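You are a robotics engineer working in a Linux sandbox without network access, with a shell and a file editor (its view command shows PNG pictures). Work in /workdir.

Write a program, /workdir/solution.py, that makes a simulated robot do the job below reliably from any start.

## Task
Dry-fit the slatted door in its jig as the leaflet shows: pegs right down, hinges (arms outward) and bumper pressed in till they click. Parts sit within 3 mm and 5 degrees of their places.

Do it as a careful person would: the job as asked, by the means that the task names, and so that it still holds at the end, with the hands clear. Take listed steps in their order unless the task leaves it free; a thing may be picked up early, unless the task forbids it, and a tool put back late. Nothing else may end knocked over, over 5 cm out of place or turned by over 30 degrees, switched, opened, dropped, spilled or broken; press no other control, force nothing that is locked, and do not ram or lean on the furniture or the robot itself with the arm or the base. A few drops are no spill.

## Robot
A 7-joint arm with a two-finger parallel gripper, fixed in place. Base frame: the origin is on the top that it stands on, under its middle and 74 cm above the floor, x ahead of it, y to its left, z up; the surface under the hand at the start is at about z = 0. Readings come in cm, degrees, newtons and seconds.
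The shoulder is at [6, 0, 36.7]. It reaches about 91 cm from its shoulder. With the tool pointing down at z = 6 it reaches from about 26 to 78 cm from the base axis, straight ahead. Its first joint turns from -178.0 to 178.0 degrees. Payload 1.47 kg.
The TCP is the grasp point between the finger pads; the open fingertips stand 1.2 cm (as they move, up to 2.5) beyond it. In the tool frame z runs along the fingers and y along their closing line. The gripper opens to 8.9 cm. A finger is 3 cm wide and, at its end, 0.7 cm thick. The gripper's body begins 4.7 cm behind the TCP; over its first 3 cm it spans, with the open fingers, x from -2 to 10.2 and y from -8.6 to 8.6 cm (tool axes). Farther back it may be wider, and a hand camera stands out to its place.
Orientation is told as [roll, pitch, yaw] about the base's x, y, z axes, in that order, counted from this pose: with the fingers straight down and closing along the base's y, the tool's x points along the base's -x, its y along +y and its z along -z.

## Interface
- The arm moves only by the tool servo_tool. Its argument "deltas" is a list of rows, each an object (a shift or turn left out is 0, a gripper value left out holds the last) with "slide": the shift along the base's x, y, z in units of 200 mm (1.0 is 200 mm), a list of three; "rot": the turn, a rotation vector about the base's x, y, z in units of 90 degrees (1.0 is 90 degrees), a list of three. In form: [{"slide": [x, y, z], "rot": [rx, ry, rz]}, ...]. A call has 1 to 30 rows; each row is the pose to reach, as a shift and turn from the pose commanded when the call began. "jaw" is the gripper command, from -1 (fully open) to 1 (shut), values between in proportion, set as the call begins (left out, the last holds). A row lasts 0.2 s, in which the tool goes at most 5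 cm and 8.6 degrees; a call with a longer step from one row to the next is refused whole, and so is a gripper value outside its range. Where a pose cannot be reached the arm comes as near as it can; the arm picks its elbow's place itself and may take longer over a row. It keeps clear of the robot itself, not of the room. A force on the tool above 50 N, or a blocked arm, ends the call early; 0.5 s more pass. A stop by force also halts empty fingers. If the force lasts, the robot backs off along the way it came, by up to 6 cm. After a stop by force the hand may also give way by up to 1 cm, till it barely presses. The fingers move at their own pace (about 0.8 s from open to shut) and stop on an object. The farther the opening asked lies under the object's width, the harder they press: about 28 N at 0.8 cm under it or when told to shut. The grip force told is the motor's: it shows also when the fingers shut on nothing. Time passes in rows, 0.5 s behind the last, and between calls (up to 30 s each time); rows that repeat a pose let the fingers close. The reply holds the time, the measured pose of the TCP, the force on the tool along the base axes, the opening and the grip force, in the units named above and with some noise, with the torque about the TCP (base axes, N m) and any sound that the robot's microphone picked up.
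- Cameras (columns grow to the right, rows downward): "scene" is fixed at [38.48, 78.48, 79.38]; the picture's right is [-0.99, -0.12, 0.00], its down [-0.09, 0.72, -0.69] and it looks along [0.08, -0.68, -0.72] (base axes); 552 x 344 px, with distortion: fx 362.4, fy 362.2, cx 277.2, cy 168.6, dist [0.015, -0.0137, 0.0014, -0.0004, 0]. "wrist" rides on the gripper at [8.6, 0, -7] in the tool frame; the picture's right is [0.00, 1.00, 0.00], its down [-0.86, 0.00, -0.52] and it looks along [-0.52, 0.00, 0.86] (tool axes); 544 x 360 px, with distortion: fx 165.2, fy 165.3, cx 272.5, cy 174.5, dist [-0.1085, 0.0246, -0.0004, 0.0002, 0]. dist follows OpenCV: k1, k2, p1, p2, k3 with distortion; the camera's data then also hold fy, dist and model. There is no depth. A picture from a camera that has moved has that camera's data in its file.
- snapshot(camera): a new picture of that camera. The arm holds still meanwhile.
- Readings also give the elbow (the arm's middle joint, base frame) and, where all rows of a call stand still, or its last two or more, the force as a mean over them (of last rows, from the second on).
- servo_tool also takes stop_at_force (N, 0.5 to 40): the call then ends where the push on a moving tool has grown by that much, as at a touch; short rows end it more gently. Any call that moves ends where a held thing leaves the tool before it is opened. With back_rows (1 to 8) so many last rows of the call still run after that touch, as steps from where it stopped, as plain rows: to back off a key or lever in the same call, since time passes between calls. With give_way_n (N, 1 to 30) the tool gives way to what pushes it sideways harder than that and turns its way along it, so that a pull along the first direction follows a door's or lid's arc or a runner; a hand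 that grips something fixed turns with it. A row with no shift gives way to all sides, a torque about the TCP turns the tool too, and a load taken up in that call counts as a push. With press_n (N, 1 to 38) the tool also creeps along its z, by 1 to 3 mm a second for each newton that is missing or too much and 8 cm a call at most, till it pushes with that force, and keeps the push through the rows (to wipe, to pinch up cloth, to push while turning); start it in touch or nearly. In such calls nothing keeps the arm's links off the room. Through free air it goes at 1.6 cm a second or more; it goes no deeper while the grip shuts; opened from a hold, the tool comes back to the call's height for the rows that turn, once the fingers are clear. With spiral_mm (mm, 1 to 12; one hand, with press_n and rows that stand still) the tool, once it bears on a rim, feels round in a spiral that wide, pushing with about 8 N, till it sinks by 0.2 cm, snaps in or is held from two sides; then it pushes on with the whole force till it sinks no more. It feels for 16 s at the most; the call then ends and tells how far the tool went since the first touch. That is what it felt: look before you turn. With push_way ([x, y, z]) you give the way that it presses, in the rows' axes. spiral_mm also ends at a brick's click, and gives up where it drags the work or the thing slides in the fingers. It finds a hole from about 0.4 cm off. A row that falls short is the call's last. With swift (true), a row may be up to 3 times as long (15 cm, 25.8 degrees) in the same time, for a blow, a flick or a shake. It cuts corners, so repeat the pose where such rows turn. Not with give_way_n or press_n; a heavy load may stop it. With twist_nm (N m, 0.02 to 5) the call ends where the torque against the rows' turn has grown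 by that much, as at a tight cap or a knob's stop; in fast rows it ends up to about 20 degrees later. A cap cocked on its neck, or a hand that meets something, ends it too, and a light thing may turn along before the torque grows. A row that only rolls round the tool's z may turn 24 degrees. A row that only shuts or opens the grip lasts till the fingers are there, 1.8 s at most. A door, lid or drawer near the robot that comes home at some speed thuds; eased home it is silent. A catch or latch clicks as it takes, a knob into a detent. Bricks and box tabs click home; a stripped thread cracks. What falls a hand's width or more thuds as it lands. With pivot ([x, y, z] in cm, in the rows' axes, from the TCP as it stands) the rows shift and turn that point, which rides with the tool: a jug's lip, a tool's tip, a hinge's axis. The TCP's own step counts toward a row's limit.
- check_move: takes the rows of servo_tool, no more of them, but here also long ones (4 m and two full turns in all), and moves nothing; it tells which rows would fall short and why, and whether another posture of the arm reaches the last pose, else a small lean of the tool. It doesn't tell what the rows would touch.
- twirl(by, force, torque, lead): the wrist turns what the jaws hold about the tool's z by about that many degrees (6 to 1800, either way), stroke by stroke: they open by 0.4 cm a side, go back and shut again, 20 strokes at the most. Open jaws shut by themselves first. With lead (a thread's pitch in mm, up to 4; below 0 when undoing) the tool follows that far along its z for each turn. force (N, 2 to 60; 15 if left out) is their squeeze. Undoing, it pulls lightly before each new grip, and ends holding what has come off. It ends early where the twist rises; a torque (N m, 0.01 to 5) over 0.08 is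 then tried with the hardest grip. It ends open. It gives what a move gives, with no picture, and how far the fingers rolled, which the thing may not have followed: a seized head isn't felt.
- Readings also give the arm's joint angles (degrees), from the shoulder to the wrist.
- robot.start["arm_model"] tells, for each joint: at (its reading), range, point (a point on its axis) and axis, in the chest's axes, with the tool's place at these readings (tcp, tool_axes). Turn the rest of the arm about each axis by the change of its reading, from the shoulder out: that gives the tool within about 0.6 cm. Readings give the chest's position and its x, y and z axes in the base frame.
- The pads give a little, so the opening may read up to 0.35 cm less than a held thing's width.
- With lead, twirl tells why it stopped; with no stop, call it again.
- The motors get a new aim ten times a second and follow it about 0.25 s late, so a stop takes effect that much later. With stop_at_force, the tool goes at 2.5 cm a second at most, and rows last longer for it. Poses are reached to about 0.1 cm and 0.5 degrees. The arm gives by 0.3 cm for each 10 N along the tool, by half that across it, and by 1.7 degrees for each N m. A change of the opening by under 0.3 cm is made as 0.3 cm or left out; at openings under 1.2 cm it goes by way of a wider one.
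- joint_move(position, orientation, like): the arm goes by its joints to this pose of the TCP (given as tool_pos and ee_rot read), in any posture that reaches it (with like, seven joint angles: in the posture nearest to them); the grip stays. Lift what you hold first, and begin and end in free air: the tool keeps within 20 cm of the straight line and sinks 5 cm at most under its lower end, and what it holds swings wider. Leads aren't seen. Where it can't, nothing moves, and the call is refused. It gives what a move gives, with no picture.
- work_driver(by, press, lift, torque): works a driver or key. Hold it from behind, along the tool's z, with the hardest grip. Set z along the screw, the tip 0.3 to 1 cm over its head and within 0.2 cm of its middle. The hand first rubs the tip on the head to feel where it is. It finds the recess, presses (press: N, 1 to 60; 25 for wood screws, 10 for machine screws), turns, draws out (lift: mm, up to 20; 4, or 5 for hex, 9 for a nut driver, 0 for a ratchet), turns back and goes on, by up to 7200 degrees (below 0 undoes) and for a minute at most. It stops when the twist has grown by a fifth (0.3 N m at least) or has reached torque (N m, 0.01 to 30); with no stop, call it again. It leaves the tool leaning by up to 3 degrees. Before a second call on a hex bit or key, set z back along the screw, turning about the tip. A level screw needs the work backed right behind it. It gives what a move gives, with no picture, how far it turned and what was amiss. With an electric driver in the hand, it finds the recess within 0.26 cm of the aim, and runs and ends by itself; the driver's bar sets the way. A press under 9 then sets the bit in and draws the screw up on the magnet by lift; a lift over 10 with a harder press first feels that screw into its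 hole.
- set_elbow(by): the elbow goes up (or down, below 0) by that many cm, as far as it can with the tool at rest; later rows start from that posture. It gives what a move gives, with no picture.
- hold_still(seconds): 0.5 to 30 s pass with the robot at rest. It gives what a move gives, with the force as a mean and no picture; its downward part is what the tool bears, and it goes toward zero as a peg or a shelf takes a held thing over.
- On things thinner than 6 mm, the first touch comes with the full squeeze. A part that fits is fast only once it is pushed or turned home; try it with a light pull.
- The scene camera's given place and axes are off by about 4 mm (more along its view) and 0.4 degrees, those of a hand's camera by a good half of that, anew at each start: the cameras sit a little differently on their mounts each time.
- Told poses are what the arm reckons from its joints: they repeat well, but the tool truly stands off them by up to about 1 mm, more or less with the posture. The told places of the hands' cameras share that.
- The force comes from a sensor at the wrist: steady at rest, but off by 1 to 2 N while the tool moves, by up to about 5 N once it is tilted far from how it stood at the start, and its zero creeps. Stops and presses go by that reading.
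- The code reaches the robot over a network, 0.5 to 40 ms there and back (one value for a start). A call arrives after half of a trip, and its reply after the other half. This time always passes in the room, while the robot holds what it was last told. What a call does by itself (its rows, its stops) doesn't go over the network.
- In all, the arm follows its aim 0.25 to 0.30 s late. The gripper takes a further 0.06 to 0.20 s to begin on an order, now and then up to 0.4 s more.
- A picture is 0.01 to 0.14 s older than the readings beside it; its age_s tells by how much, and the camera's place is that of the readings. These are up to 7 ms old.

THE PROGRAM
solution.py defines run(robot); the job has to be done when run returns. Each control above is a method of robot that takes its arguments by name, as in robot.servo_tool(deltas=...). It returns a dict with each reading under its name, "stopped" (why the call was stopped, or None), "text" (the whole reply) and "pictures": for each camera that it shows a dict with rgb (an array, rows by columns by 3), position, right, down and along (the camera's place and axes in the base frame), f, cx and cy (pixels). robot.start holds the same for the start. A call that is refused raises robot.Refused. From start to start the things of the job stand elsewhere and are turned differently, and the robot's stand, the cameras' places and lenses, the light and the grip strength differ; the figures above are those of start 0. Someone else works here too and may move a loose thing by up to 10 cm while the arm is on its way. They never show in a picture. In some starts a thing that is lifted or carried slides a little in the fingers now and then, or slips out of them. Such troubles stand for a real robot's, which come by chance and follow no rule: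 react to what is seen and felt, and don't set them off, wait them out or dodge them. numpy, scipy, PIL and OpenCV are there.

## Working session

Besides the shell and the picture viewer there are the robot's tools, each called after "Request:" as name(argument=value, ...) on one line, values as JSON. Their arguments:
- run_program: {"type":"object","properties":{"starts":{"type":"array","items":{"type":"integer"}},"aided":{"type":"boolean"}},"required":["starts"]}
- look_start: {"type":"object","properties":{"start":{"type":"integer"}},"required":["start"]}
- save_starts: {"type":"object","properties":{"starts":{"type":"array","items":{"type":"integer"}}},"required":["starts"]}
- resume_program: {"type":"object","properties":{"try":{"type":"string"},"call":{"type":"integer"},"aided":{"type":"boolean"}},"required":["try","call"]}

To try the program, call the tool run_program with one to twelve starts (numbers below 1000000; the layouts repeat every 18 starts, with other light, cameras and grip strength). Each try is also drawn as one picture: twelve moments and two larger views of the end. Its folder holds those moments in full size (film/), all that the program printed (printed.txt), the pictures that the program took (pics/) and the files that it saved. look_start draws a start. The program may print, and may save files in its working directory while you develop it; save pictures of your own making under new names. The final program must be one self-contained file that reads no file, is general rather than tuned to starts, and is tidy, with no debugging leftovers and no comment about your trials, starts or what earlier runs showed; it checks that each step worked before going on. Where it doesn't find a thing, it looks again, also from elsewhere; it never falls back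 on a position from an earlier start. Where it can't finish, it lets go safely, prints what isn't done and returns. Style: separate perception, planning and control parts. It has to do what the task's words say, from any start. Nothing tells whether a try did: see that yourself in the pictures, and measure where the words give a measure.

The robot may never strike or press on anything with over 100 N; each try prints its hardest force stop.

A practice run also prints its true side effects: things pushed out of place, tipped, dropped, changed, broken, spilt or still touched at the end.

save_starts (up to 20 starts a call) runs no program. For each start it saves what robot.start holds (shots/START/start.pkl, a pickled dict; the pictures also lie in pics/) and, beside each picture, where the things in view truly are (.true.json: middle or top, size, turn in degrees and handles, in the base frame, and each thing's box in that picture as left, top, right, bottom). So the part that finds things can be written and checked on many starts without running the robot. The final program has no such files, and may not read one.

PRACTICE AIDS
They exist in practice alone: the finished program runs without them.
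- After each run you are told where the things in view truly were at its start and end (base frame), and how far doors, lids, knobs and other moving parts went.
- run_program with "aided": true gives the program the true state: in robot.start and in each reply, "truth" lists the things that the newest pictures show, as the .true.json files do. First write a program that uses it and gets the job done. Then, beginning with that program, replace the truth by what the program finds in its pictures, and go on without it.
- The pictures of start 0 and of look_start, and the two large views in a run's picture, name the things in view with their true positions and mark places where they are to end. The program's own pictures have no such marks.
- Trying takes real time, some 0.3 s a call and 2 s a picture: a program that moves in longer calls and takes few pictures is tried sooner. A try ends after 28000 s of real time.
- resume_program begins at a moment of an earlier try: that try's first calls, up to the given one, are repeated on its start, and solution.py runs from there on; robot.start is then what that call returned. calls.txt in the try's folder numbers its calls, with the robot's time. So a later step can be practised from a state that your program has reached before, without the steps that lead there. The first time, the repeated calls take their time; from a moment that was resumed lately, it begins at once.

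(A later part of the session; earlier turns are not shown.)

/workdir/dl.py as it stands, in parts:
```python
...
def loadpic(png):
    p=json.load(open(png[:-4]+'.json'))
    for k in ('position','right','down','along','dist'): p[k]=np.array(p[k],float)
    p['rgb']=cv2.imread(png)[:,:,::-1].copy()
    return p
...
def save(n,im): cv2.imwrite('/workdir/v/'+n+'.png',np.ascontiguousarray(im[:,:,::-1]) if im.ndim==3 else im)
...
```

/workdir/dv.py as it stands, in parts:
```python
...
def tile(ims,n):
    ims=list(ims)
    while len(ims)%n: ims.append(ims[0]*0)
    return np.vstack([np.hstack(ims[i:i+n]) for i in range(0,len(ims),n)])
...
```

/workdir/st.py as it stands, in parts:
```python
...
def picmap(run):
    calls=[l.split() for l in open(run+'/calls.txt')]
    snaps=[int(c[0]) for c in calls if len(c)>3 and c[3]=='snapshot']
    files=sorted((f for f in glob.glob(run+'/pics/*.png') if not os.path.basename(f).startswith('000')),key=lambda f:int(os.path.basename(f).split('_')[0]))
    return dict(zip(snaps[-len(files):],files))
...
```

```bash
cd /workdir; cat src/12_parts.py st.py dv.py mk.py x_dev.py; ls runs/049_start230 runs/049_start230/pics | head -80
```

```text
SLAT_ROWS = (-8.35, -4.175, 0.0, 4.175, 8.35)
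BOARD_TOP = 1.2
HALF_TURN = turn(Z, 180)


def stile_shape(holes):
    """A stile with its notches toward +x and its laps open upward."""
    boxes = [(-2.5, 2.5, -16, 16, -0.9, -0.3), (-2.5, 1.5, -11.45, 11.45, -0.3, 0.9),
             (-2.5, 2.5, -16, -11.45, -0.3, 0), (-2.5, 2.5, 11.45, 16, -0.3, 0)]
    ends = np.r_[-11.45, np.add.outer(SLAT_ROWS, (-1.05, 1.05)).ravel(), 11.45]
    boxes += [(1.5, 2.5, a, b, -0.3, 0.9) for a, b in ends.reshape(-1, 2)]
    bores = [(0, y, 0.51, -2, 0) for y in (-13.75, 13.75)] + [(*hole, -0.3, 0.9) for hole in holes]
    return Shape(boxes, bores=bores,
                 paint=[("oak", np.r_[patch(-2, 1, -5, 5, 0.9, 1.5), patch(-1.5, 1.5, -15, 15, 0.3, 3)])])


def jig_shape():
    boxes = [(-14, 14, -18, 18, 0, 2), (-6.92, 6.92, -11.42, 11.42, 2, 2.58)]
    for x, y in itertools.product((-1, 1), repeat=2):
        boxes += [(12.08 * x, 13.62 * x, 8.45 * y, 15 * y, 2, 2.62),
                  (4.45 * x, 11.5 * x, 16.08 * y, 17.58 * y, 2, 2.62)]
    fences = np.r_[patch(-12.85, -12.85, 9.5, 14, 2.6), patch(-10.5, -5.5, 16.8, 16.8, 2.6)]
    paint = [("red", fences), ("red", fences * (1, -1, 1)), ("grey", patch(-5, 5, -10, 10, 2.6, 4)),
             ("fibre", np.r_[patch(-9.5, -9.5, -14, 14, 2, 3), patch(9.5, 9.5, -14, 14, 2, 3)])]
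    return Shape(boxes, paint=paint, step=0.4, floor=0.1)


JIG = jig_shape()
HINGE_STILE = stile_shape([(-0.7, y, 1.32) for y in (-7.8, 7.8)])
BUMPER_STILE = stile_shape([(-0.6, 0, 0.52)])
RAIL = Shape([(-12, 12, -2.25, 2.25, 0, 0.9), (-6.95, 6.95, -2.25, 2.25, -0.9, 0)],
             bores=[(x, 0, 0.51, -2, 0.9) for x in (-9.5, 9.5)],
             paint=[("oak", patch(-11, 11, -1.4, 1.4, 0.9, 2))], twins=[HALF_TURN])
SLAT = Shape([(-7.95, 7.95, -1, 1, -0.58, 0.58)], paint=[("walnut", patch(-7.4, 7.4, -0.5, 0.5, 0.35))],
             twins=[HALF_TURN, turn(X, 180), turn(Y, 180)])
PEG = Shape(rounds=[(0, 0, 0.47, -1.8, 1.8)], paint=[("beech", np.outer(np.linspace(-0.3, 1.6, 6), Z))],
            twins=[turn(X, 180)], step=0.15)
HINGE = Shape([(0.48, 1.83, -2.28, 2.28, 0.02, 0.2), (-1.05, 0.18, -0.62, 0.62, 0.1, 5.03),
               (-1.42, -1.2, -1.54, 1.54, 2.78, 4.42)], [(0, 0, 1.2, -0.95, 0.12)],
              circles=[((1.13, y, 0.24), Z, 0.31) for y in (-1.73, 1.73)]
              + [((0.28, 0, z), X, 0.33) for z in (2.48, 4.26)],
              paint=[("steel", np.r_[patch(1.2, 1.2, -1.2, 1.2, 0.2, 0.6), [(-0.4, 0, z) for z in (1.5, 3, 4.5, 5)]])],
              step=0.15)
BUMPER = Shape(rounds=[(0, 0, 0.78, 0.02, 0.98), (0, 0, 0.44, -0.86, 0.02)],
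               paint=[("black", np.concatenate([patch(-0.3, 0.3, -0.3, 0.3, z, 0.3) for z in (0.35, 0.7)]
                                               + [patch(-0.1, 0.1, -0.1, 0.1, z, 0.2) for z in (-0.65, -0.5, -0.35)]))],
               step=0.12)
SLAT_BOARD = Shape([(-13, 13, -16, 16, 0, 1.2), (-12, 4, -6, -3, 1.2, 2.5), (-11, 12, -14.5, -8.5, 1.2, 2.5)],
                   bores=[(x, -4.5, 0.53, 1.2, 2.5) for x in (-10, -6, -2, 2)]
                   + [(x, -11.5, radius, 1.2, 2.5) for x, radius in ((-7.5, 1.35), (1.5, 1.35), (9, 0.55))],
                   paint=[("green", np.r_[patch(-12, 12, -7.2, -7.2, 1.2, 2), patch(6, 12, -6, -2, 1.2, 2)]),
                          ("fibre", np.r_[patch(-10, 11, -14, -9, 2.5, 3), patch(-11, 3, -5.5, -3.5, 2.5, 2)])],
                   step=0.4, floor=0.1)
FRAME_BOARD = Shape([(-14.5, 14.5, -17, 17, 0, 1.2)], paint=[("green", patch(-14, 14, -16.5, 16.5, 1.2, 1.5))],
                    twins=[HALF_TURN], step=0.4, floor=0.1)
ROBOT_STAND = Solid([(-16, 14, -13, 21.5, 6.5, 10)], [(6, 0, 6.5, 10, 44), (0, 0, 10, 0, 7), (-12, 16, 4, 10, 100)])


class Body:
    """A shape at a pose."""

    def __init__(self, shape, pose):
        self.shape, self.pose = shape, pose

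    @property
    def place(self):
        return self.pose[:3, 3]

    def distance(self, points, within=3.0):
        """Each point's distance from the body; told only roughly where it is over within."""
        local = apply(inverse(self.pose), points)
        result = np.maximum(self.shape.low - local, local - self.shape.high).max(1)
        near = result < within
        if near.any():
            result[near] = self.shape.distance(local[near])
        return result

    def hides(self, points, eye):
        back = inverse(self.pose)
        return self.shape.hides(apply(back, points), apply(back, eye))


def finger_reach(opening):
    """How far the fingertips stand beyond the TCP at this opening."""
    return float(np.interp(opening, (0, 1, 2, 3.5, 5, 6, 7, 8, 8.9),
                           (2.43, 2.49, 2.51, 2.46, 2.3, 2.12, 1.88, 1.56, 1.22)))


from dv import *
def log(*a): print(*a)
def brief(bench, parts): return ' '.join('%.2f(%.1f,%.1f,%.1f T%.0f)' % (c.score, *apply(inverse(bench.jig.pose), c.middle), lean(c.pose[:3, 2])) for c in parts)
def picmap(run):
    calls=[l.split() for l in open(run+'/calls.txt')]
    snaps=[int(c[0]) for c in calls if len(c)>3 and c[3]=='snapshot']
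    files=sorted((f for f in glob.glob(run+'/pics/*.png') if not os.path.basename(f).startswith('000')),key=lambda f:int(os.path.basename(f).split('_')[0]))
    return dict(zip(snaps[-len(files):],files))
def load(run,call):
    run=glob.glob('/workdir/runs/%s*'%run)[0]; pm=picmap(run)
    s=pickle.load(open(run+'/s%04d.pkl'%call,'rb'))
    m=Mount(); m.pose,m.grey=s['mount'],s['grey']
    b=Bench(); b.jig=Body(JIG,s['jig']); b.origin=s['jig']; b.boards=[Body(SLAT_BOARD if k else FRAME_BOARD,p) for k,p in s['boards']]
    K={k.name:k for k in KINDS}
    for n,p,seat,lev in s['parts']:
        q=Part(K[n],p); q.is_level=lev; b.parts.append(q)
        if seat is not None: q.seat=b.seats[seat]; q.seat.part=q
    focus=[next((q for q in b.parts if np.allclose(q.pose,p)),None) or Part(K[n],p) for n,p in s['focus']]
    V=[]
    for v in s['views']:
        off=next(k for k in (0,sum(1 for l in open(run+'/log.txt') if 'no swing' in l and int(l.split()[0])<=v['call'])) if all(u['call']-k in pm for u in s['views']))
        w=View(loadpic(pm[v['call']-off]),m,v['tool'],v['opening']); w.drift=v['drift']; V.append(w)
    return b,V,focus
def rel(b,p): return ps(inverse(b.jig.pose)@(p.pose if hasattr(p,'pose') else p))
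def view_at(run,call,b,mountfrom,opening):
    run=glob.glob('/workdir/runs/%s*'%run)[0]; pm=picmap(run)
    s=pickle.load(open(run+'/s%04d.pkl'%mountfrom,'rb')); m=Mount(); m.pose,m.grey=s['mount'],s['grey']
    off=sum(1 for l in open(run+'/log.txt') if 'no swing' in l and int(l.split()[0])<=call)
    v=mkview(pm[call if call in pm else call-off],m,opening); register(v,b.landmarks,b.bodies); return v
import glob,json,os,pickle,time,sys
import dl
from dl import save,loadpic
_src=''.join(open(f).read() for f in sorted(glob.glob('/workdir/src/*.py')))
exec(compile(_src,'src','exec'))
_s,_c=np.sin(np.radians(31.1)),np.cos(np.radians(31.1))
CAM0=frame((0,1,0),(-_s,0,_c),(8.6,0,-7))
def mkview(f,mount,opening=8.9):
    p=loadpic(f)
    if 'scene' in f: return View(p,mount)
    told=frame(p['right'],p['along'],p['position'])
    return View(p,mount,told@inverse(CAM0),opening)
def flat(x,y,z,yaw): return shift(x,y,z)@turn(Z,yaw)
def draw(view,bodies,others=(),s=3,box=None,flip=True,gam=0.8,cols=None):
    im=cv2.resize((255*(view.rgb/255.)**gam).astype(np.uint8),None,fx=s,fy=s,interpolation=cv2.INTER_CUBIC)
    for k,b in enumerate(bodies):
        _,px,_n,_t=view.outline(b,list(bodies)+list(others))
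        for u in ((px+.5)*s-.5).round().astype(int): im[u[1]:u[1]+2,u[0]:u[0]+2]=(cols[k] if cols else (0,255,0))
    if box is not None:
        c=view.pixels(np.array(box[0]))*s; h=int(box[1]*s)
        im=cv2.getRectSubPix(im,(2*h,2*h),tuple(np.clip(c,0,np.array(im.shape[1::-1])).round()))
    return im[::-1,::-1] if flip else im
def tile(ims,n):
    ims=list(ims)
    while len(ims)%n: ims.append(ims[0]*0)
    return np.vstack([np.hstack(ims[i:i+n]) for i in range(0,len(ims),n)])
def ps(p): return '[%.2f %.2f %.2f | %.2f %.2f %.2f]'%(*p[:3,3],*Rotation.from_matrix(p[:3,:3]).as_euler('xyz',degrees=True))
def offs(items,sym=(1,),nmin=25):
    G={}
    for b,Vs,B in items:
      for v in Vs:
        pr=measure_edges(v,b,B,3)
        if pr is None: continue
        e,J,_=edge_errors(v,b,pr); J=J[:,:3]@b.pose[:3,:3]
        d,idx=cKDTree(b.shape.points).query(pr[0])
        for dd,i,ee,j,w in zip(d,idx,e,J,pr[3]):
            a=b.shape.along[i]; p=b.shape.points[i]
            if w<0.3 or dd>1e-6 or np.abs(a).max()<0.9999 or abs(b.shape.out[i]).max()>0.99: continue
            ax=np.abs(a).argmax(); o=[k for k in range(3) if k!=ax]
            sg=np.array([np.sign(p[k]) if k in sym else 1 for k in o])
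            G.setdefault(('xyz'[ax],)+tuple(np.round(p[o]*sg,2)),[]).append(np.r_[j[o]*sg,ee])
    for k in sorted(G):
        A=np.array(G[k])
        if len(A)<nmin: continue
        w=np.ones(len(A))
        for _ in range(8):
            x=np.linalg.solve((A[:,:2].T*w)@A[:,:2]+np.eye(2)*50,(A[:,:2].T*w)@A[:,2]); r=A[:,2]-A[:,:2]@x; w=1/(1+(r/.7)**2)
        print('  %s(%.2f,%.2f)->(%.2f,%.2f) n%d'%(k[0],*k[1:],*(np.array(k[1:])+x),len(A)),end='')
    print()
def log(*a): print(*a)
"""mk.py [run call] [python statements appended]"""
import sys,glob,pickle,base64
s=''.join(open(f).read() for f in sorted(glob.glob('/workdir/src/*.py')))+open('/workdir/x_dev.py').read()
a=sys.argv[1:]
if len(a)>1 and a[1].isdigit():
    st=pickle.load(open(glob.glob('/workdir/runs/%s*'%a[0])[0]+'/s%04d.pkl'%int(a[1]),'rb')); st['call']=int(a[1])
    s+='RESUME = %r\n'%base64.b64encode(pickle.dumps(st)).decode(); a=a[2:]
s+='\n'.join(a)+'\n'
compile(s,'s','exec'); open('/workdir/solution.py','w').write(s)
np.set_printoptions(suppress=True, linewidth=200)
import time as _time, traceback as _tb, warnings as _w
_w.simplefilter('ignore')
SKIP = (); MAXSET = 4
_log = []; _state = {'n': 0, 'call': 0}
open('log.txt', 'a').close()
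def log(*a):
    with open('log.txt', 'a') as f: print(_state['call'], *a, file=f)
    if a[0] == 'SETBACK':
        _state['n'] += 1
        if _state['n'] > MAXSET: raise RuntimeError('too many setbacks')
def ps(p): return '[%.2f %.2f %.2f | %.1f %.1f %.1f]' % (*p[:3, 3], *Rotation.from_matrix(p[:3, :3]).as_euler('xyz', degrees=True))
def brief(bench, parts): return ' '.join('%.2f(%.1f,%.1f,%.1f T%.0f)' % (c.score, *apply(inverse(bench.jig.pose), c.middle), lean(c.pose[:3, 2])) for c in parts)
def extra(arm):
    return [l[:160] for l in arm.reply['text'].split('\n') if l.split(':')[0] not in ('time','tool_pos','ee_rot','contact_force','mean force','torque','grip_width','finger_force','joint angles','elbow','chest position','chest axes') and not l.startswith('joints allow') and not l.startswith('truth')]
def trace(options, n, arm):
    with open('trace.txt', 'a') as f: print(_state['call'], n, options, ps(arm.aim), arm.reply['tool_pos'], arm.force, arm.opening, arm.joints, extra(arm), file=f)
def report(scout):
    b = scout.bench
    log('jig', ps(b.jig.pose), 'mount', ps(scout.arm.mounts['wrist'].pose), [ps(inverse(b.jig.pose) @ x.pose) for x in b.boards])
    for k in KINDS: log('  ', k.name, brief(b, [p for p in b.parts if p.kind is k]))
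def snap(name, views, parts, bench):
    ims = []
    for v in views:
        im = cv2.resize((255 * (v.rgb / 255.) ** .8).astype(np.uint8), None, fx=2, fy=2, interpolation=cv2.INTER_CUBIC)
        for b in parts:
            px = v.outline(b, bench.bodies)[1]
            for u in ((px + .5) * 2 - .5).round().astype(int): im[u[1]:u[1] + 2, u[0]:u[0] + 2] = (0, 255, 0)
        if parts and parts[0].kind.is_small:
            im = cv2.getRectSubPix(im, (300, 300), tuple(np.clip(v.pixels(parts[0].middle) * 2, 0, (1087, 719)).round()))
        ims.append(im[::-1, ::-1, ::-1])
    if ims: cv2.imwrite('s%04d_%s.jpg' % (_state['call'], name.replace(' ', '_')), np.hstack(ims))
    import pickle
    with open('s%04d.pkl' % _state['call'], 'wb') as f:
        pickle.dump(dict(name=name, call=_state['call'], views=[dict(call=v.call, drift=v.drift, tool=v.tool, opening=v.opening) for v in views], mount=_state['mount'].pose, grey=_state['mount'].grey, jig=bench.jig.pose,
                         boards=[(x.shape is SLAT_BOARD, x.pose) for x in bench.boards], parts=[(p.kind.name, p.pose, p.seat and bench.seats.index(p.seat), p.is_level) for p in bench.parts], focus=[(p.kind.name, p.pose) for p in parts]), f)
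class _Counted:
    def __init__(self, robot): self._r, self.start, self.Refused = robot, robot.start, robot.Refused
    def __getattr__(self, name):
        def call(**k):
            _state['call'] += 1
            return getattr(self._r, name)(**k)
        return call
_view = Arm.view
def _view2(self, *a, **k):
    v = _view(self, *a, **k); v.call = _state['call']; _state['mount'] = self.mounts['wrist']; v.opening = self.opening; return v
Arm.view = _view2
RESUME = None
_survey = Scout.survey
def _resume(self):
    if RESUME is None: return _survey(self)
    import pickle, base64
    s = pickle.loads(base64.b64decode(RESUME)); b = self.bench; m = self.arm.mounts['wrist']
    m.pose, m.grey = s['mount'], s['grey']
    b.jig = Body(JIG, s['jig']); b.origin = s['jig']; b.boards = [Body(SLAT_BOARD if k else FRAME_BOARD, p) for k, p in s['boards']]
    K = {k.name: k for k in KINDS}
    for n, p, seat, lev in s['parts']:
        q = Part(K[n], p); q.is_level = lev; q.is_vague = q.kind.is_small and seat is None and not lev; b.parts.append(q)
        if seat is not None: q.seat = b.seats[seat]; q.seat.part = q
    for n, p in s['focus']:
        if b.missing(K[n]) and K[n].is_small: q = Part(K[n], p); q.is_vague = True; b.parts.append(q)
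    _state['call'] = s['call']; _state['mount'] = m
Scout.survey = _resume
STRESS = {}
_fit = Job.fit
def _fit2(self, move, seat):
    k = self.bench.seats.index(seat)
    if not STRESS.get(k): return _fit(self, move, seat)
    STRESS[k] -= 1
    rng, b = np.random.default_rng(_state['call']), self.bench
    for _ in range(20):
        x, y = rng.uniform(18, 41), rng.uniform(-12, 10)
        h = b.ground(np.array([[x, y]]))[0]
        m = self.planner.move(move.part, FROM_ABOVE[seat.kind], [(b.jig.pose @ shift(x, y, h + 2.2) @ turn(Z, a) @ turn(Y, 42), rng.random()) for a in range(0, 360, 45)], 50)
        if m: break
    log('SCATTER %.1f %.1f' % (x, y))
    self.hand.pick(m); self.hand.carry(m.target, 0); self.hand.let_go(); self.scout.find_again(move.part)
    self.fill(seat)
Job.fit = _fit2
ASKEW = []
_pick = Hand.pick
def _pick2(self, move):
    if move.part.kind is PEGS and ASKEW:
        x, z, p = ASKEW.pop(0); g = move.grasp; sg = np.random.default_rng(_state['call']).choice([-1, 1], 2)
        move.grasp = Grasp(shift(sg[0] * x, 0, z + 1.1) @ turn(Y, sg[1] * p) @ shift(z=-1.1) @ g.entry, g.opening, g.held, g.width, g.cost)
        log('ASKEW', sg[0] * x, z, sg[1] * p)
    return _pick(self, move)
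Hand.pick = _pick2
PERCH = {}
_fit3, _sees = Job.fit, Job.sees_home
def _fit4(self, move, seat):
    k = self.bench.seats.index(seat)
    if k not in PERCH: return _fit3(self, move, seat)
    dx, dy, blind = PERCH.pop(k); log('PERCH', k, dx, dy, blind)
    self.hand.pick(move); t = shift(*self.bench.jig.pose[:3, :3] @ (dx, dy, 0)) @ move.target
    self.hand.carry(t, seat.kind.entry + 0.9); self.hand.measure(); self.hand.lower(t, 4); self.hand.let_go()
    move.part.pose = move.target; _state['blind'] = blind
    self.finish(move.part, seat)
Job.fit = _fit4
Job.sees_home = lambda self, part, seat: _state.pop('blind', 0) or _sees(self, part, seat)
_run = run
def run(robot):
    t = _time.time(); c = _time.process_time()
    try: _run(_Counted(robot))
    except Exception: print(_tb.format_exc()[-120:]); log(_tb.format_exc())
    print('calls', _state['call'], 'real %.0f cpu %.0f' % (_time.time() - t, _time.process_time() - c), 'setbacks', open('log.txt').read().count('SETBACK'))
runs/049_start230:
calls.txt
film
film.png
pics
printed.txt
solution.py

runs/049_start230/pics:
000_scene.json
000_scene.png
000_wrist.json
000_wrist.png
003_scene.json
003_scene.png
008_wrist.json
008_wrist.png
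012_wrist.json
012_wrist.png
015_wrist.json
015_wrist.png
019_wrist.json
019_wrist.png
022_wrist.json
022_wrist.png
026_wrist.json
026_wrist.png
030_wrist.json
030_wrist.png
033_wrist.json
033_wrist.png
037_wrist.json
037_wrist.png
041_wrist.json
041_wrist.png
044_wrist.json
044_wrist.png
048_wrist.json
048_wrist.png
051_wrist.json
051_wrist.png
057_wrist.json
057_wrist.png
066_wrist.json
066_wrist.png
069_wrist.json
069_wrist.png
077_wrist.json
077_wrist.png
088_wrist.json
088_wrist.png
101_wrist.json
101_wrist.png
105_wrist.json
105_wrist.png
109_wrist.json
109_wrist.png
112_wrist.json
112_wrist.png
116_wrist.json
116_wrist.png
119_wrist.json
119_wrist.png
123_wrist.json
123_wrist.png
126_wrist.json
126_wrist.png
130_wrist.json
130_wrist.png
133_wrist.json
133_wrist.png
137_wrist.json
137_wrist.png
140_wrist.json
140_wrist.png
144_wrist.json
144_wrist.png
147_wrist.json
147_wrist.png
151_wrist.json
```

```bash
cd /workdir; cat > t110.py <<'E'
from st import *
pm=picmap('/workdir/runs/049_start230')
print(list(pm.items())[:30])
ims=[cv2.resize(loadpic(pm[c])['rgb'],None,fx=1.5,fy=1.5)[::-1,::-1] for c in (74,85,88,91,94,97)]
save('v/a.png',tile(ims,2))
E
python3 t110.py; cat src/20_view.py
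```

```text
[(3, '/workdir/runs/049_start230/pics/003_scene.png'), (7, '/workdir/runs/049_start230/pics/008_wrist.png'), (10, '/workdir/runs/049_start230/pics/012_wrist.png'), (13, '/workdir/runs/049_start230/pics/015_wrist.png'), (16, '/workdir/runs/049_start230/pics/019_wrist.png'), (19, '/workdir/runs/049_start230/pics/022_wrist.png'), (22, '/workdir/runs/049_start230/pics/026_wrist.png'), (25, '/workdir/runs/049_start230/pics/030_wrist.png'), (28, '/workdir/runs/049_start230/pics/033_wrist.png'), (31, '/workdir/runs/049_start230/pics/037_wrist.png'), (34, '/workdir/runs/049_start230/pics/041_wrist.png'), (37, '/workdir/runs/049_start230/pics/044_wrist.png'), (40, '/workdir/runs/049_start230/pics/048_wrist.png'), (43, '/workdir/runs/049_start230/pics/051_wrist.png'), (48, '/workdir/runs/049_start230/pics/057_wrist.png'), (55, '/workdir/runs/049_start230/pics/066_wrist.png'), (58, '/workdir/runs/049_start230/pics/069_wrist.png'), (65, '/workdir/runs/049_start230/pics/077_wrist.png'), (74, '/workdir/runs/049_start230/pics/088_wrist.png'), (85, '/workdir/runs/049_start230/pics/101_wrist.png'), (88, '/workdir/runs/049_start230/pics/105_wrist.png'), (91, '/workdir/runs/049_start230/pics/109_wrist.png'), (94, '/workdir/runs/049_start230/pics/112_wrist.png'), (97, '/workdir/runs/049_start230/pics/116_wrist.png'), (100, '/workdir/runs/049_start230/pics/119_wrist.png'), (103, '/workdir/runs/049_start230/pics/123_wrist.png'), (106, '/workdir/runs/049_start230/pics/126_wrist.png'), (109, '/workdir/runs/049_start230/pics/130_wrist.png'), (112, '/workdir/runs/049_start230/pics/133_wrist.png'), (115, '/workdir/runs/049_start230/pics/137_wrist.png')]
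# ======================================================================================
# Perception: pictures, and fitting shapes to their edges
# ======================================================================================

class Mount:
    """How a camera truly sits, relative to its told pose, and the tint in which it shows grey."""

    def __init__(self):
        self.pose, self.grey = np.eye(4), np.array([0.02, -0.06])


def camera_pose(picture):
    return frame(picture["right"], picture["along"], picture["position"])


def hand_shadow(opening):
    """A solid that covers the hand as its own camera sees it."""
    tip, half = finger_reach(opening), opening / 2
    boxes = [(-4, 3.9, -9, 9, -14, -5.4)]
    for side in (-1, 1):
        boxes += [(-1.65, 1.65, side * (half - 0.08), side * (half + 0.85), tip - 4.5, tip + 0.15),
                  (-1.2, 1.2, side * half, side * (half + 1.45), tip - 4.5, tip - 0.6),
                  (-2, 2, side * min(half - 0.1, 1.5), side * (half + 2.2), -9, tip - 4.6),
                  (-2, 2, side * (half - 0.1), side * (half + 2.2), -9, tip - 3.5),
                  (-2, 2, side * half, side * 9, -9, tip - 4.6)]
    return Solid(boxes)


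class View:
    """A picture with its camera. tool and opening are given for the camera on the hand.
    drift takes the poses that the arm reckoned for this picture to where they truly were."""

    def __init__(self, picture, mount, tool=None, opening=None):
        self.rgb, self.mount, self.tool, self.drift = picture["rgb"], mount, tool, np.eye(4)
        self.told = camera_pose(picture)
        self.focal = np.array([picture["f"], picture.get("fy", picture["f"])])
        self.centre = np.array([picture["cx"], picture["cy"]])
        self.lens = np.array(picture.get("dist", np.zeros(5)), float)
        self.smooth = cv2.GaussianBlur(self.rgb.astype(np.float32), (0, 0), 0.7)
        self.slopes = [cv2.Sobel(self.smooth, -1, i, 1 - i, scale=1 / 8) for i in (1, 0)]
        self.light = cv2.GaussianBlur(self.smooth.mean(2), (0, 0), 2.5) + 40
        self.brightness = float(np.median(self.rgb[::4, ::4]))
        self.shadow = None if tool is None else hand_shadow(opening)

    @property
    def hand(self):
        return self.shadow and Body(self.shadow, self.drift @ self.tool)

    @property
    def pose(self):
        return self.drift @ self.told @ self.mount.pose

    @property
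    def eye(self):
        return self.pose[:3, 3]

    def pixels_of_local(self, local):
        depth = np.maximum(local[..., 2], 1e-3)
        x, y = local[..., 0] / depth, local[..., 1] / depth
        k1, k2, p1, p2, k3 = self.lens
        r2 = np.minimum(x * x + y * y, 50)
        gain = 1 + r2 * (k1 + r2 * (k2 + r2 * k3))
        bent = np.stack([x * gain + 2 * p1 * x * y + p2 * (r2 + 2 * x * x),
                         y * gain + p1 * (r2 + 2 * y * y) + 2 * p2 * x * y], -1)
        return bent * self.focal + self.centre

    def pixels(self, points):
        return self.pixels_of_local(apply(inverse(self.pose), points))

    def inside(self, pixels, margin=4):
        return ((pixels > margin) & (pixels < np.array(self.rgb.shape[1::-1]) - 1 - margin)).all(-1)

    def clear(self, parts=(), fixtures=()):
        """The mask of the pixels that show neither the hand, nor the parts, nor the fixtures' edges."""
        mask = np.zeros(self.rgb.shape[:2], np.uint8)
        mask[2:-2, 2:-2] = 1
        clouds = [apply(self.hand.pose, box_points(box, 1.5)) for box in self.shadow.boxes] if self.hand else []
        for part in parts:
            points = apply(part.pose, part.shape.points + 0.1 * part.shape.out)
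            rank = np.argsort(part.shape.points[:, np.argmax(part.shape.high - part.shape.low)])
            clouds += [points[rank[int(a * len(rank)):int((a + 0.4) * len(rank))]] for a in (0, 0.2, 0.4, 0.6)]
        for cloud in clouds:
            local = apply(inverse(self.pose), cloud)
            pixels = self.pixels_of_local(local[local[:, 2] > 0.4 * np.linalg.norm(local, axis=1)])
            if len(pixels):
                cv2.fillConvexPoly(mask, cv2.convexHull(np.round(pixels).astype(np.int32)), 0)
        for fixture in fixtures:
            points, pixels, normals, _ = self.outline(fixture)
            length = 0.6 * fixture.shape.step * self.focal[0] / np.linalg.norm(points - self.eye, axis=1)
            runs = normals[:, ::-1] * (1, -1) * length[:, None]
            cv2.polylines(mask, np.round(np.stack([pixels - runs, pixels + runs], 1)).astype(np.int32), False, 0, 3)
        return mask

    def sees(self, points, others=()):
        """Whether the points are in the picture and behind neither the hand nor the others."""
        seen = self.inside(self.pixels(points))
        for body in ([self.hand] if self.hand else []) + list(others):
            if seen.any():
                seen[seen] = ~body.hides(points[seen], self.eye)
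        return seen

    def outline(self, body, others=()):
        """The body's visible edge points, their pixels, the edges' normals there and how telling they are."""
        points, along, out, telling = body.shape.edges(apply(inverse(body.pose), self.eye))
        axes = body.pose[:3, :3].T
        points, along, out = apply(body.pose, points), along @ axes, out @ axes
        seen = self.sees(points + 0.06 * out, [other for other in others if other is not body])
        points, along, telling = points[seen], along[seen], telling[seen]
        pixels = self.pixels(points)
        run = self.pixels(points + 0.01 * along) - pixels
        across = np.linalg.norm(run, axis=1) > 0.002 * self.focal[0] / np.linalg.norm(points - self.eye, axis=1)
        return points[across], pixels[across], unit(run[across, ::-1] * (1, -1)), telling[across]

    def contrast(self, pixels, normals, offsets):
        """The strength of edges across the normals, at these offsets from the pixels."""
        spots = (pixels[:, None] + offsets[:, None] * normals[:, None]).astype(np.float32)
        dx, dy = (cv2.remap(slope, spots, None, cv2.INTER_CUBIC) for slope in self.slopes)
        nx, ny = normals[:, 0, None, None], normals[:, 1, None, None]
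        power = ((dx * nx + dy * ny) ** 2 - (dx * ny - dy * nx) ** 2).mean(-1)
        return np.sqrt(np.maximum(power, 0)) / cv2.remap(self.light, pixels[:, None].astype(np.float32), None,
                                                         cv2.INTER_LINEAR, borderMode=cv2.BORDER_REPLICATE)

    def nearest_edges(self, pixels, normals, reach):
        """The offset to the likeliest edge along each normal, and how clear it is (0 to 1)."""
        offsets = np.arange(-reach - 1, reach + 1.01, 0.5)
        strength = self.contrast(pixels, normals, offsets)
        inner = strength[:, 2:-2]
        peaks = (inner >= strength[:, 1:-3]) & (inner > strength[:, 3:-1])
        clear = inner ** 2 / (inner ** 2 + 0.025 ** 2)
        best = (peaks * clear * np.sqrt(inner) * np.exp(-(offsets[2:-2] / reach) ** 2 * 1.5)).argmax(1)
        rows = np.arange(len(pixels))
        before, at, after = (strength[rows, best + k] for k in (0, 2, 4))
        fine = np.clip(0.5 * (before - after) / np.minimum(before - 2 * at + after, -1e-6), -0.5, 0.5)
        return offsets[best + 2] + fine, clear[rows, best] * peaks[rows, best]

    def bears_out(self, pixels, normals):
        """How plainly the picture shows an edge at each of the pixels, from 0 to 1."""
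        offsets, clear = self.nearest_edges(pixels, normals, 2)
        return clear * np.exp(-(offsets / 1.3) ** 2)


def crowded(pixels, normals, span=3.5):
    """Marks edge points that have another edge running alongside, too close to tell apart."""
    marks = np.zeros(len(pixels), bool)
    i, j = cKDTree(pixels).query_pairs(span + 1, output_type="ndarray").T
    across = np.abs(((pixels[i] - pixels[j]) * normals[i]).sum(1))
    close = (np.abs((normals[i] * normals[j]).sum(1)) > 0.97) & (across > 0.6) & (across < span)
    marks[i[close]] = marks[j[close]] = True
    return marks


def measure_edges(view, body, others, reach):
    """Pairs the body's edges with the picture's: points in the body's frame, normals, targets, weights."""
    points, pixels, normals, telling = view.outline(body, others)
    if len(points) < 3:
        return None
    offsets, weights = view.nearest_edges(pixels, normals, reach)
    weights = weights * np.where(crowded(pixels, normals), 0.15, 1.0) * (telling > 0)
    return apply(inverse(body.pose), points), normals, (pixels * normals).sum(1) + offsets, weights


def edge_errors(view, body, pairs, pivot=None):
    """The pairs' errors in pixels, with their derivatives by the body's and by the camera's steps."""
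    points, normals, targets, _ = pairs
    points = apply(body.pose, points)
    local = apply(inverse(view.pose), points)
    at = (view.pixels_of_local(local + 1e-3 * np.r_[np.zeros((1, 3)), np.eye(3)][:, None]) * normals).sum(-1)
    slope = (at[1:] - at[0]).T / 1e-3
    world = slope @ view.pose[:3, :3].T
    levers = points - (body.place if pivot is None else pivot)
    return targets - at[0], np.c_[world, np.cross(levers, world)], -np.c_[slope, np.cross(local, slope)]


def spread(across, up, tilt, spin):
    """The stiffness of a belief in a pose, from its deviations in cm and degrees."""
    return np.diag(1 / np.array([across, across, up, *np.radians([tilt, tilt, spin])]) ** 2)


def least_squares(terms, scale, stiffness, offset):
    """One robust step. terms are (errors, derivatives, weights); offset is the way gone from the belief."""
    normal, pull = stiffness.copy(), -stiffness @ offset
    for errors, rows, weights in terms:
        weights = weights / (1 + (errors / scale) ** 2) ** 2 * min(1.0, 1 / scale) * 0.5
        normal += rows.T @ (rows * weights[:, None])
        pull += rows.T @ (errors * weights)
    return np.linalg.solve(normal, pull)


def carry(bodies, pose):
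    """Takes the first body to the pose, and the others along with it."""
    motion = pose @ inverse(bodies[0].pose)
    for rider in bodies[1:]:
        rider.pose = motion @ rider.pose
    bodies[0].pose = pose


def fit(body, views, belief, reaches=(6, 3, 2), others=(), riders=()):
    """Moves the body, with what rides on it, till the edges lie on those of the views."""
    start, bodies = body.pose, [body, *riders]
    for reach in reaches:
        found = [(view, each, measure_edges(view, each, others, reach)) for view in views for each in bodies]
        for scale in (0.6 * reach, 0.4 * reach, 0.3 * reach):
            terms = [(*edge_errors(view, each, pairs, body.place)[:2], pairs[3])
                     for view, each, pairs in found if pairs]
            carry(bodies, moved(body.pose, least_squares(terms, scale, belief, difference(body.pose, start))))


def register(view, landmarks, others):
    """Sets the view's drift so that it shows the landmarks where they are known to be."""
    reckoned, offset = view.told @ view.mount.pose, np.zeros(6)
    for reach in (3, 2):
        found = [(body, measure_edges(view, body, others, reach)) for body in landmarks]
        for scale in (0.5 * reach, 0.3 * reach):
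            terms = [(*edge_errors(view, body, pairs)[::2], pairs[3]) for body, pairs in found if pairs]
            offset += least_squares(terms, scale, spread(0.03, 0.03, 0.04, 0.04), offset)
            view.drift = reckoned @ twist(offset) @ inverse(reckoned)


def calibrate(mount, bodies, sightings, scales):
    """Moves the mount, and bodies that stand on the table, to agree with the sightings: (view, body, pairs)."""
    starts = [frame(body.pose[:3, 0], Z, body.place * (1, 1, 0)) for body in bodies] + [np.eye(4)]
    stiffness = block_diag(*[spread(2, 0.04, 0.12, 3)] * len(bodies), spread(0.3, 0.3, 0.3, 0.3))
    for scale in scales:
        terms = []
        for view, body, pairs in sightings:
            if pairs:
                errors, by_body, by_mount = edge_errors(view, body, pairs)
                rows = np.zeros((len(errors), len(starts), 6))
                rows[:, bodies.index(body)], rows[:, -1] = by_body, by_mount
                terms.append((errors, rows.reshape(len(errors), -1), pairs[3]))
        offset = np.concatenate([difference(each.pose, start) for each, start in zip([*bodies, mount], starts)])
        *steps, mount_step = least_squares(terms, scale, stiffness, offset).reshape(-1, 6)
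        for body, step in zip(bodies, steps):
            body.pose = moved(body.pose, step)
        mount.pose = mount.pose @ twist(mount_step)


def lengthwise(headings, weights):
    """Marks the edges that run about the commonest way."""
    commonest = np.degrees(np.angle(np.sum(weights * np.exp(2j * np.radians(headings))))) / 2
    return np.abs(wrap(2 * (headings - commonest))) < 60


def balanced(along, across):
    """One score from those of a shape's lengthwise and other edges: mere parallel lines get little."""
    return along ** 0.6 * across ** 0.4


def support(body, views, others=(), masks=None):
    """The share of the body's edges that the views bear out. Outside the masks an edge proves little."""
    totals, counts = np.zeros(2), np.ones(2)
    for k, view in enumerate(views):
        _, pixels, normals, telling = view.outline(body, others)
        if len(pixels) >= 3:
            borne = view.bears_out(pixels, normals)
            if masks:
                columns, rows = np.round(pixels).astype(int).T
                borne = np.where(masks[k][rows, columns], borne, 0.5 * borne)
            along = lengthwise(heading(normals.T), telling)
            groups = np.array([along, ~along]) * telling
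            totals, counts = totals + groups @ borne, counts + groups.sum(1)
    return balanced(*(totals / counts))


def shows_through(body, views, behind, others):
    """Of the edges of the things behind that the body would hide, the share that the views show all the same."""
    shown = [np.zeros(5)]
    for view in views:
        own = view.outline(body)[1]
        for each in behind if len(own) else ():
            points, pixels, normals, telling = view.outline(each, others)
            hidden = body.hides(points, view.eye) & (telling > 0) & (cKDTree(own).query(pixels)[0] > 4)
            if hidden.sum() > 2:
                shown.append(view.bears_out(pixels[hidden], normals[hidden]))
    return np.concatenate(shown).mean()
```

View /workdir/v/a.png

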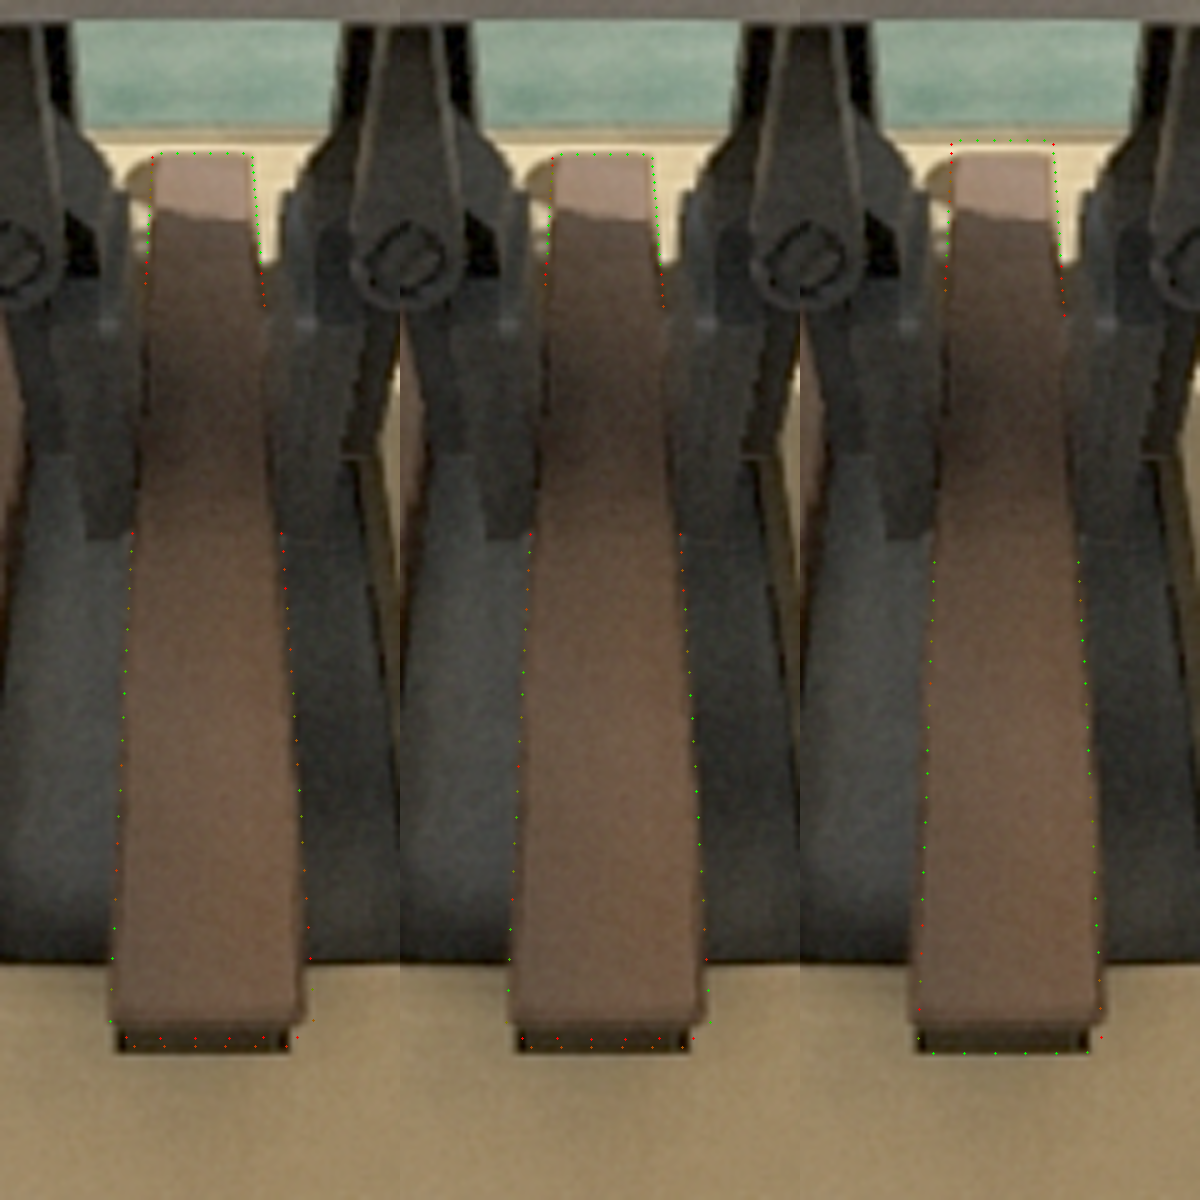

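```bash
cd /workdir; cat dl.py; ls -lt v | head -5; ls v/v 2>/dev/null
```

```text
import json,pickle,numpy as np,cv2,glob,os
def loadpic(png):
    p=json.load(open(png[:-4]+'.json'))
    for k in ('position','right','down','along','dist'): p[k]=np.array(p[k],float)
    p['rgb']=cv2.imread(png)[:,:,::-1].copy()
    return p
def Rm(p): return np.array([p['right'],p['down'],p['along']])
def K(p): return np.array([[p['f'],0,p['cx']],[0,p['fy'],p['cy']],[0,0,1]])
def proj(p,X):
    X=np.asarray(X,float); c=(X-p['position'])@Rm(p).T
    x=c[...,0]/c[...,2]; y=c[...,1]/c[...,2]; r=x*x+y*y; k1,k2,p1,p2,k3=p['dist']
    g=1+k1*r+k2*r*r+k3*r**3
    return np.stack([p['f']*(x*g+2*p1*x*y+p2*(r+2*x*x))+p['cx'],p['fy']*(y*g+p1*(r+2*y*y)+2*p2*x*y)+p['cy']],-1)
def ray(p,uv):
    n=cv2.undistortPointsIter(np.array(uv,float).reshape(-1,1,2),K(p),p['dist'],None,None,(3,100,1e-9)).reshape(-1,2)
    return np.c_[n,np.ones(len(n))]@Rm(p)
def onz(p,uv,z):
    d=ray(p,uv); return p['position']+d*((z-p['position'][2])/d[:,2])[:,None]
def tri(ps,uvs):
    A=np.zeros((3,3));b=np.zeros(3)
    for p,uv in zip(ps,uvs):
        d=ray(p,uv)[0];d/=np.linalg.norm(d);M=np.eye(3)-np.outer(d,d);A+=M;b+=M@p['position']
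    return np.linalg.solve(A,b)
def Rz(a):
    a=np.radians(a);return np.array([[np.cos(a),-np.sin(a),0],[np.sin(a),np.cos(a),0],[0,0,1]])
def ortho(p,c,yaw,xr,yr,z,s):
    xs=np.arange(xr[0],xr[1],1/s);ys=np.arange(yr[1],yr[0],-1/s)
    G=np.stack(list(np.meshgrid(xs,ys))+[np.zeros((len(ys),len(xs)))],-1)@Rz(yaw).T+[c[0],c[1],z]
    uv=proj(p,G).astype(np.float32)
    return cv2.remap(p['rgb'],uv[...,0],uv[...,1],cv2.INTER_CUBIC)
def save(n,im): cv2.imwrite('/workdir/v/'+n+'.png',np.ascontiguousarray(im[:,:,::-1]) if im.ndim==3 else im)
def grid(im,xr,yr,s,step=1):
    im=np.ascontiguousarray(im); o=im.copy()
    for x in np.arange(np.ceil(xr[0]/step)*step,xr[1],step):
        u=int(round((x-xr[0])*s)); cv2.line(o,(u,0),(u,im.shape[0]),(0,255,255),1); cv2.putText(im,f'{x:g}',(u+1,10),0,0.35,(255,255,0),1)
    for y in np.arange(np.ceil(yr[0]/step)*step,yr[1],step):
        v=int(round((yr[1]-y)*s)); cv2.line(o,(0,v),(im.shape[1],v),(0,255,255),1); cv2.putText(im,f'{y:g}',(1,v-1),0,0.35,(255,255,0),1)
    return cv2.addWeighted(im,0.75,o,0.25,0)
total 12784
-rw-r--r-- 1 agent agent  175400 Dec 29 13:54 a.jpg
-rw-r--r-- 1 agent agent 1241707 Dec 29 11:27 a.png
-rw-r--r-- 1 agent agent  922615 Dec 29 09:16 b.png
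-rw-r--r-- 1 agent agent  237096 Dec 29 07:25 a540.png
```

```bash
cd /workdir; sed -i "s#save('v/a.png'#save('a'#; s#^print(list.*##" t110.py; python3 t110.py
```

```text
(no output)
```

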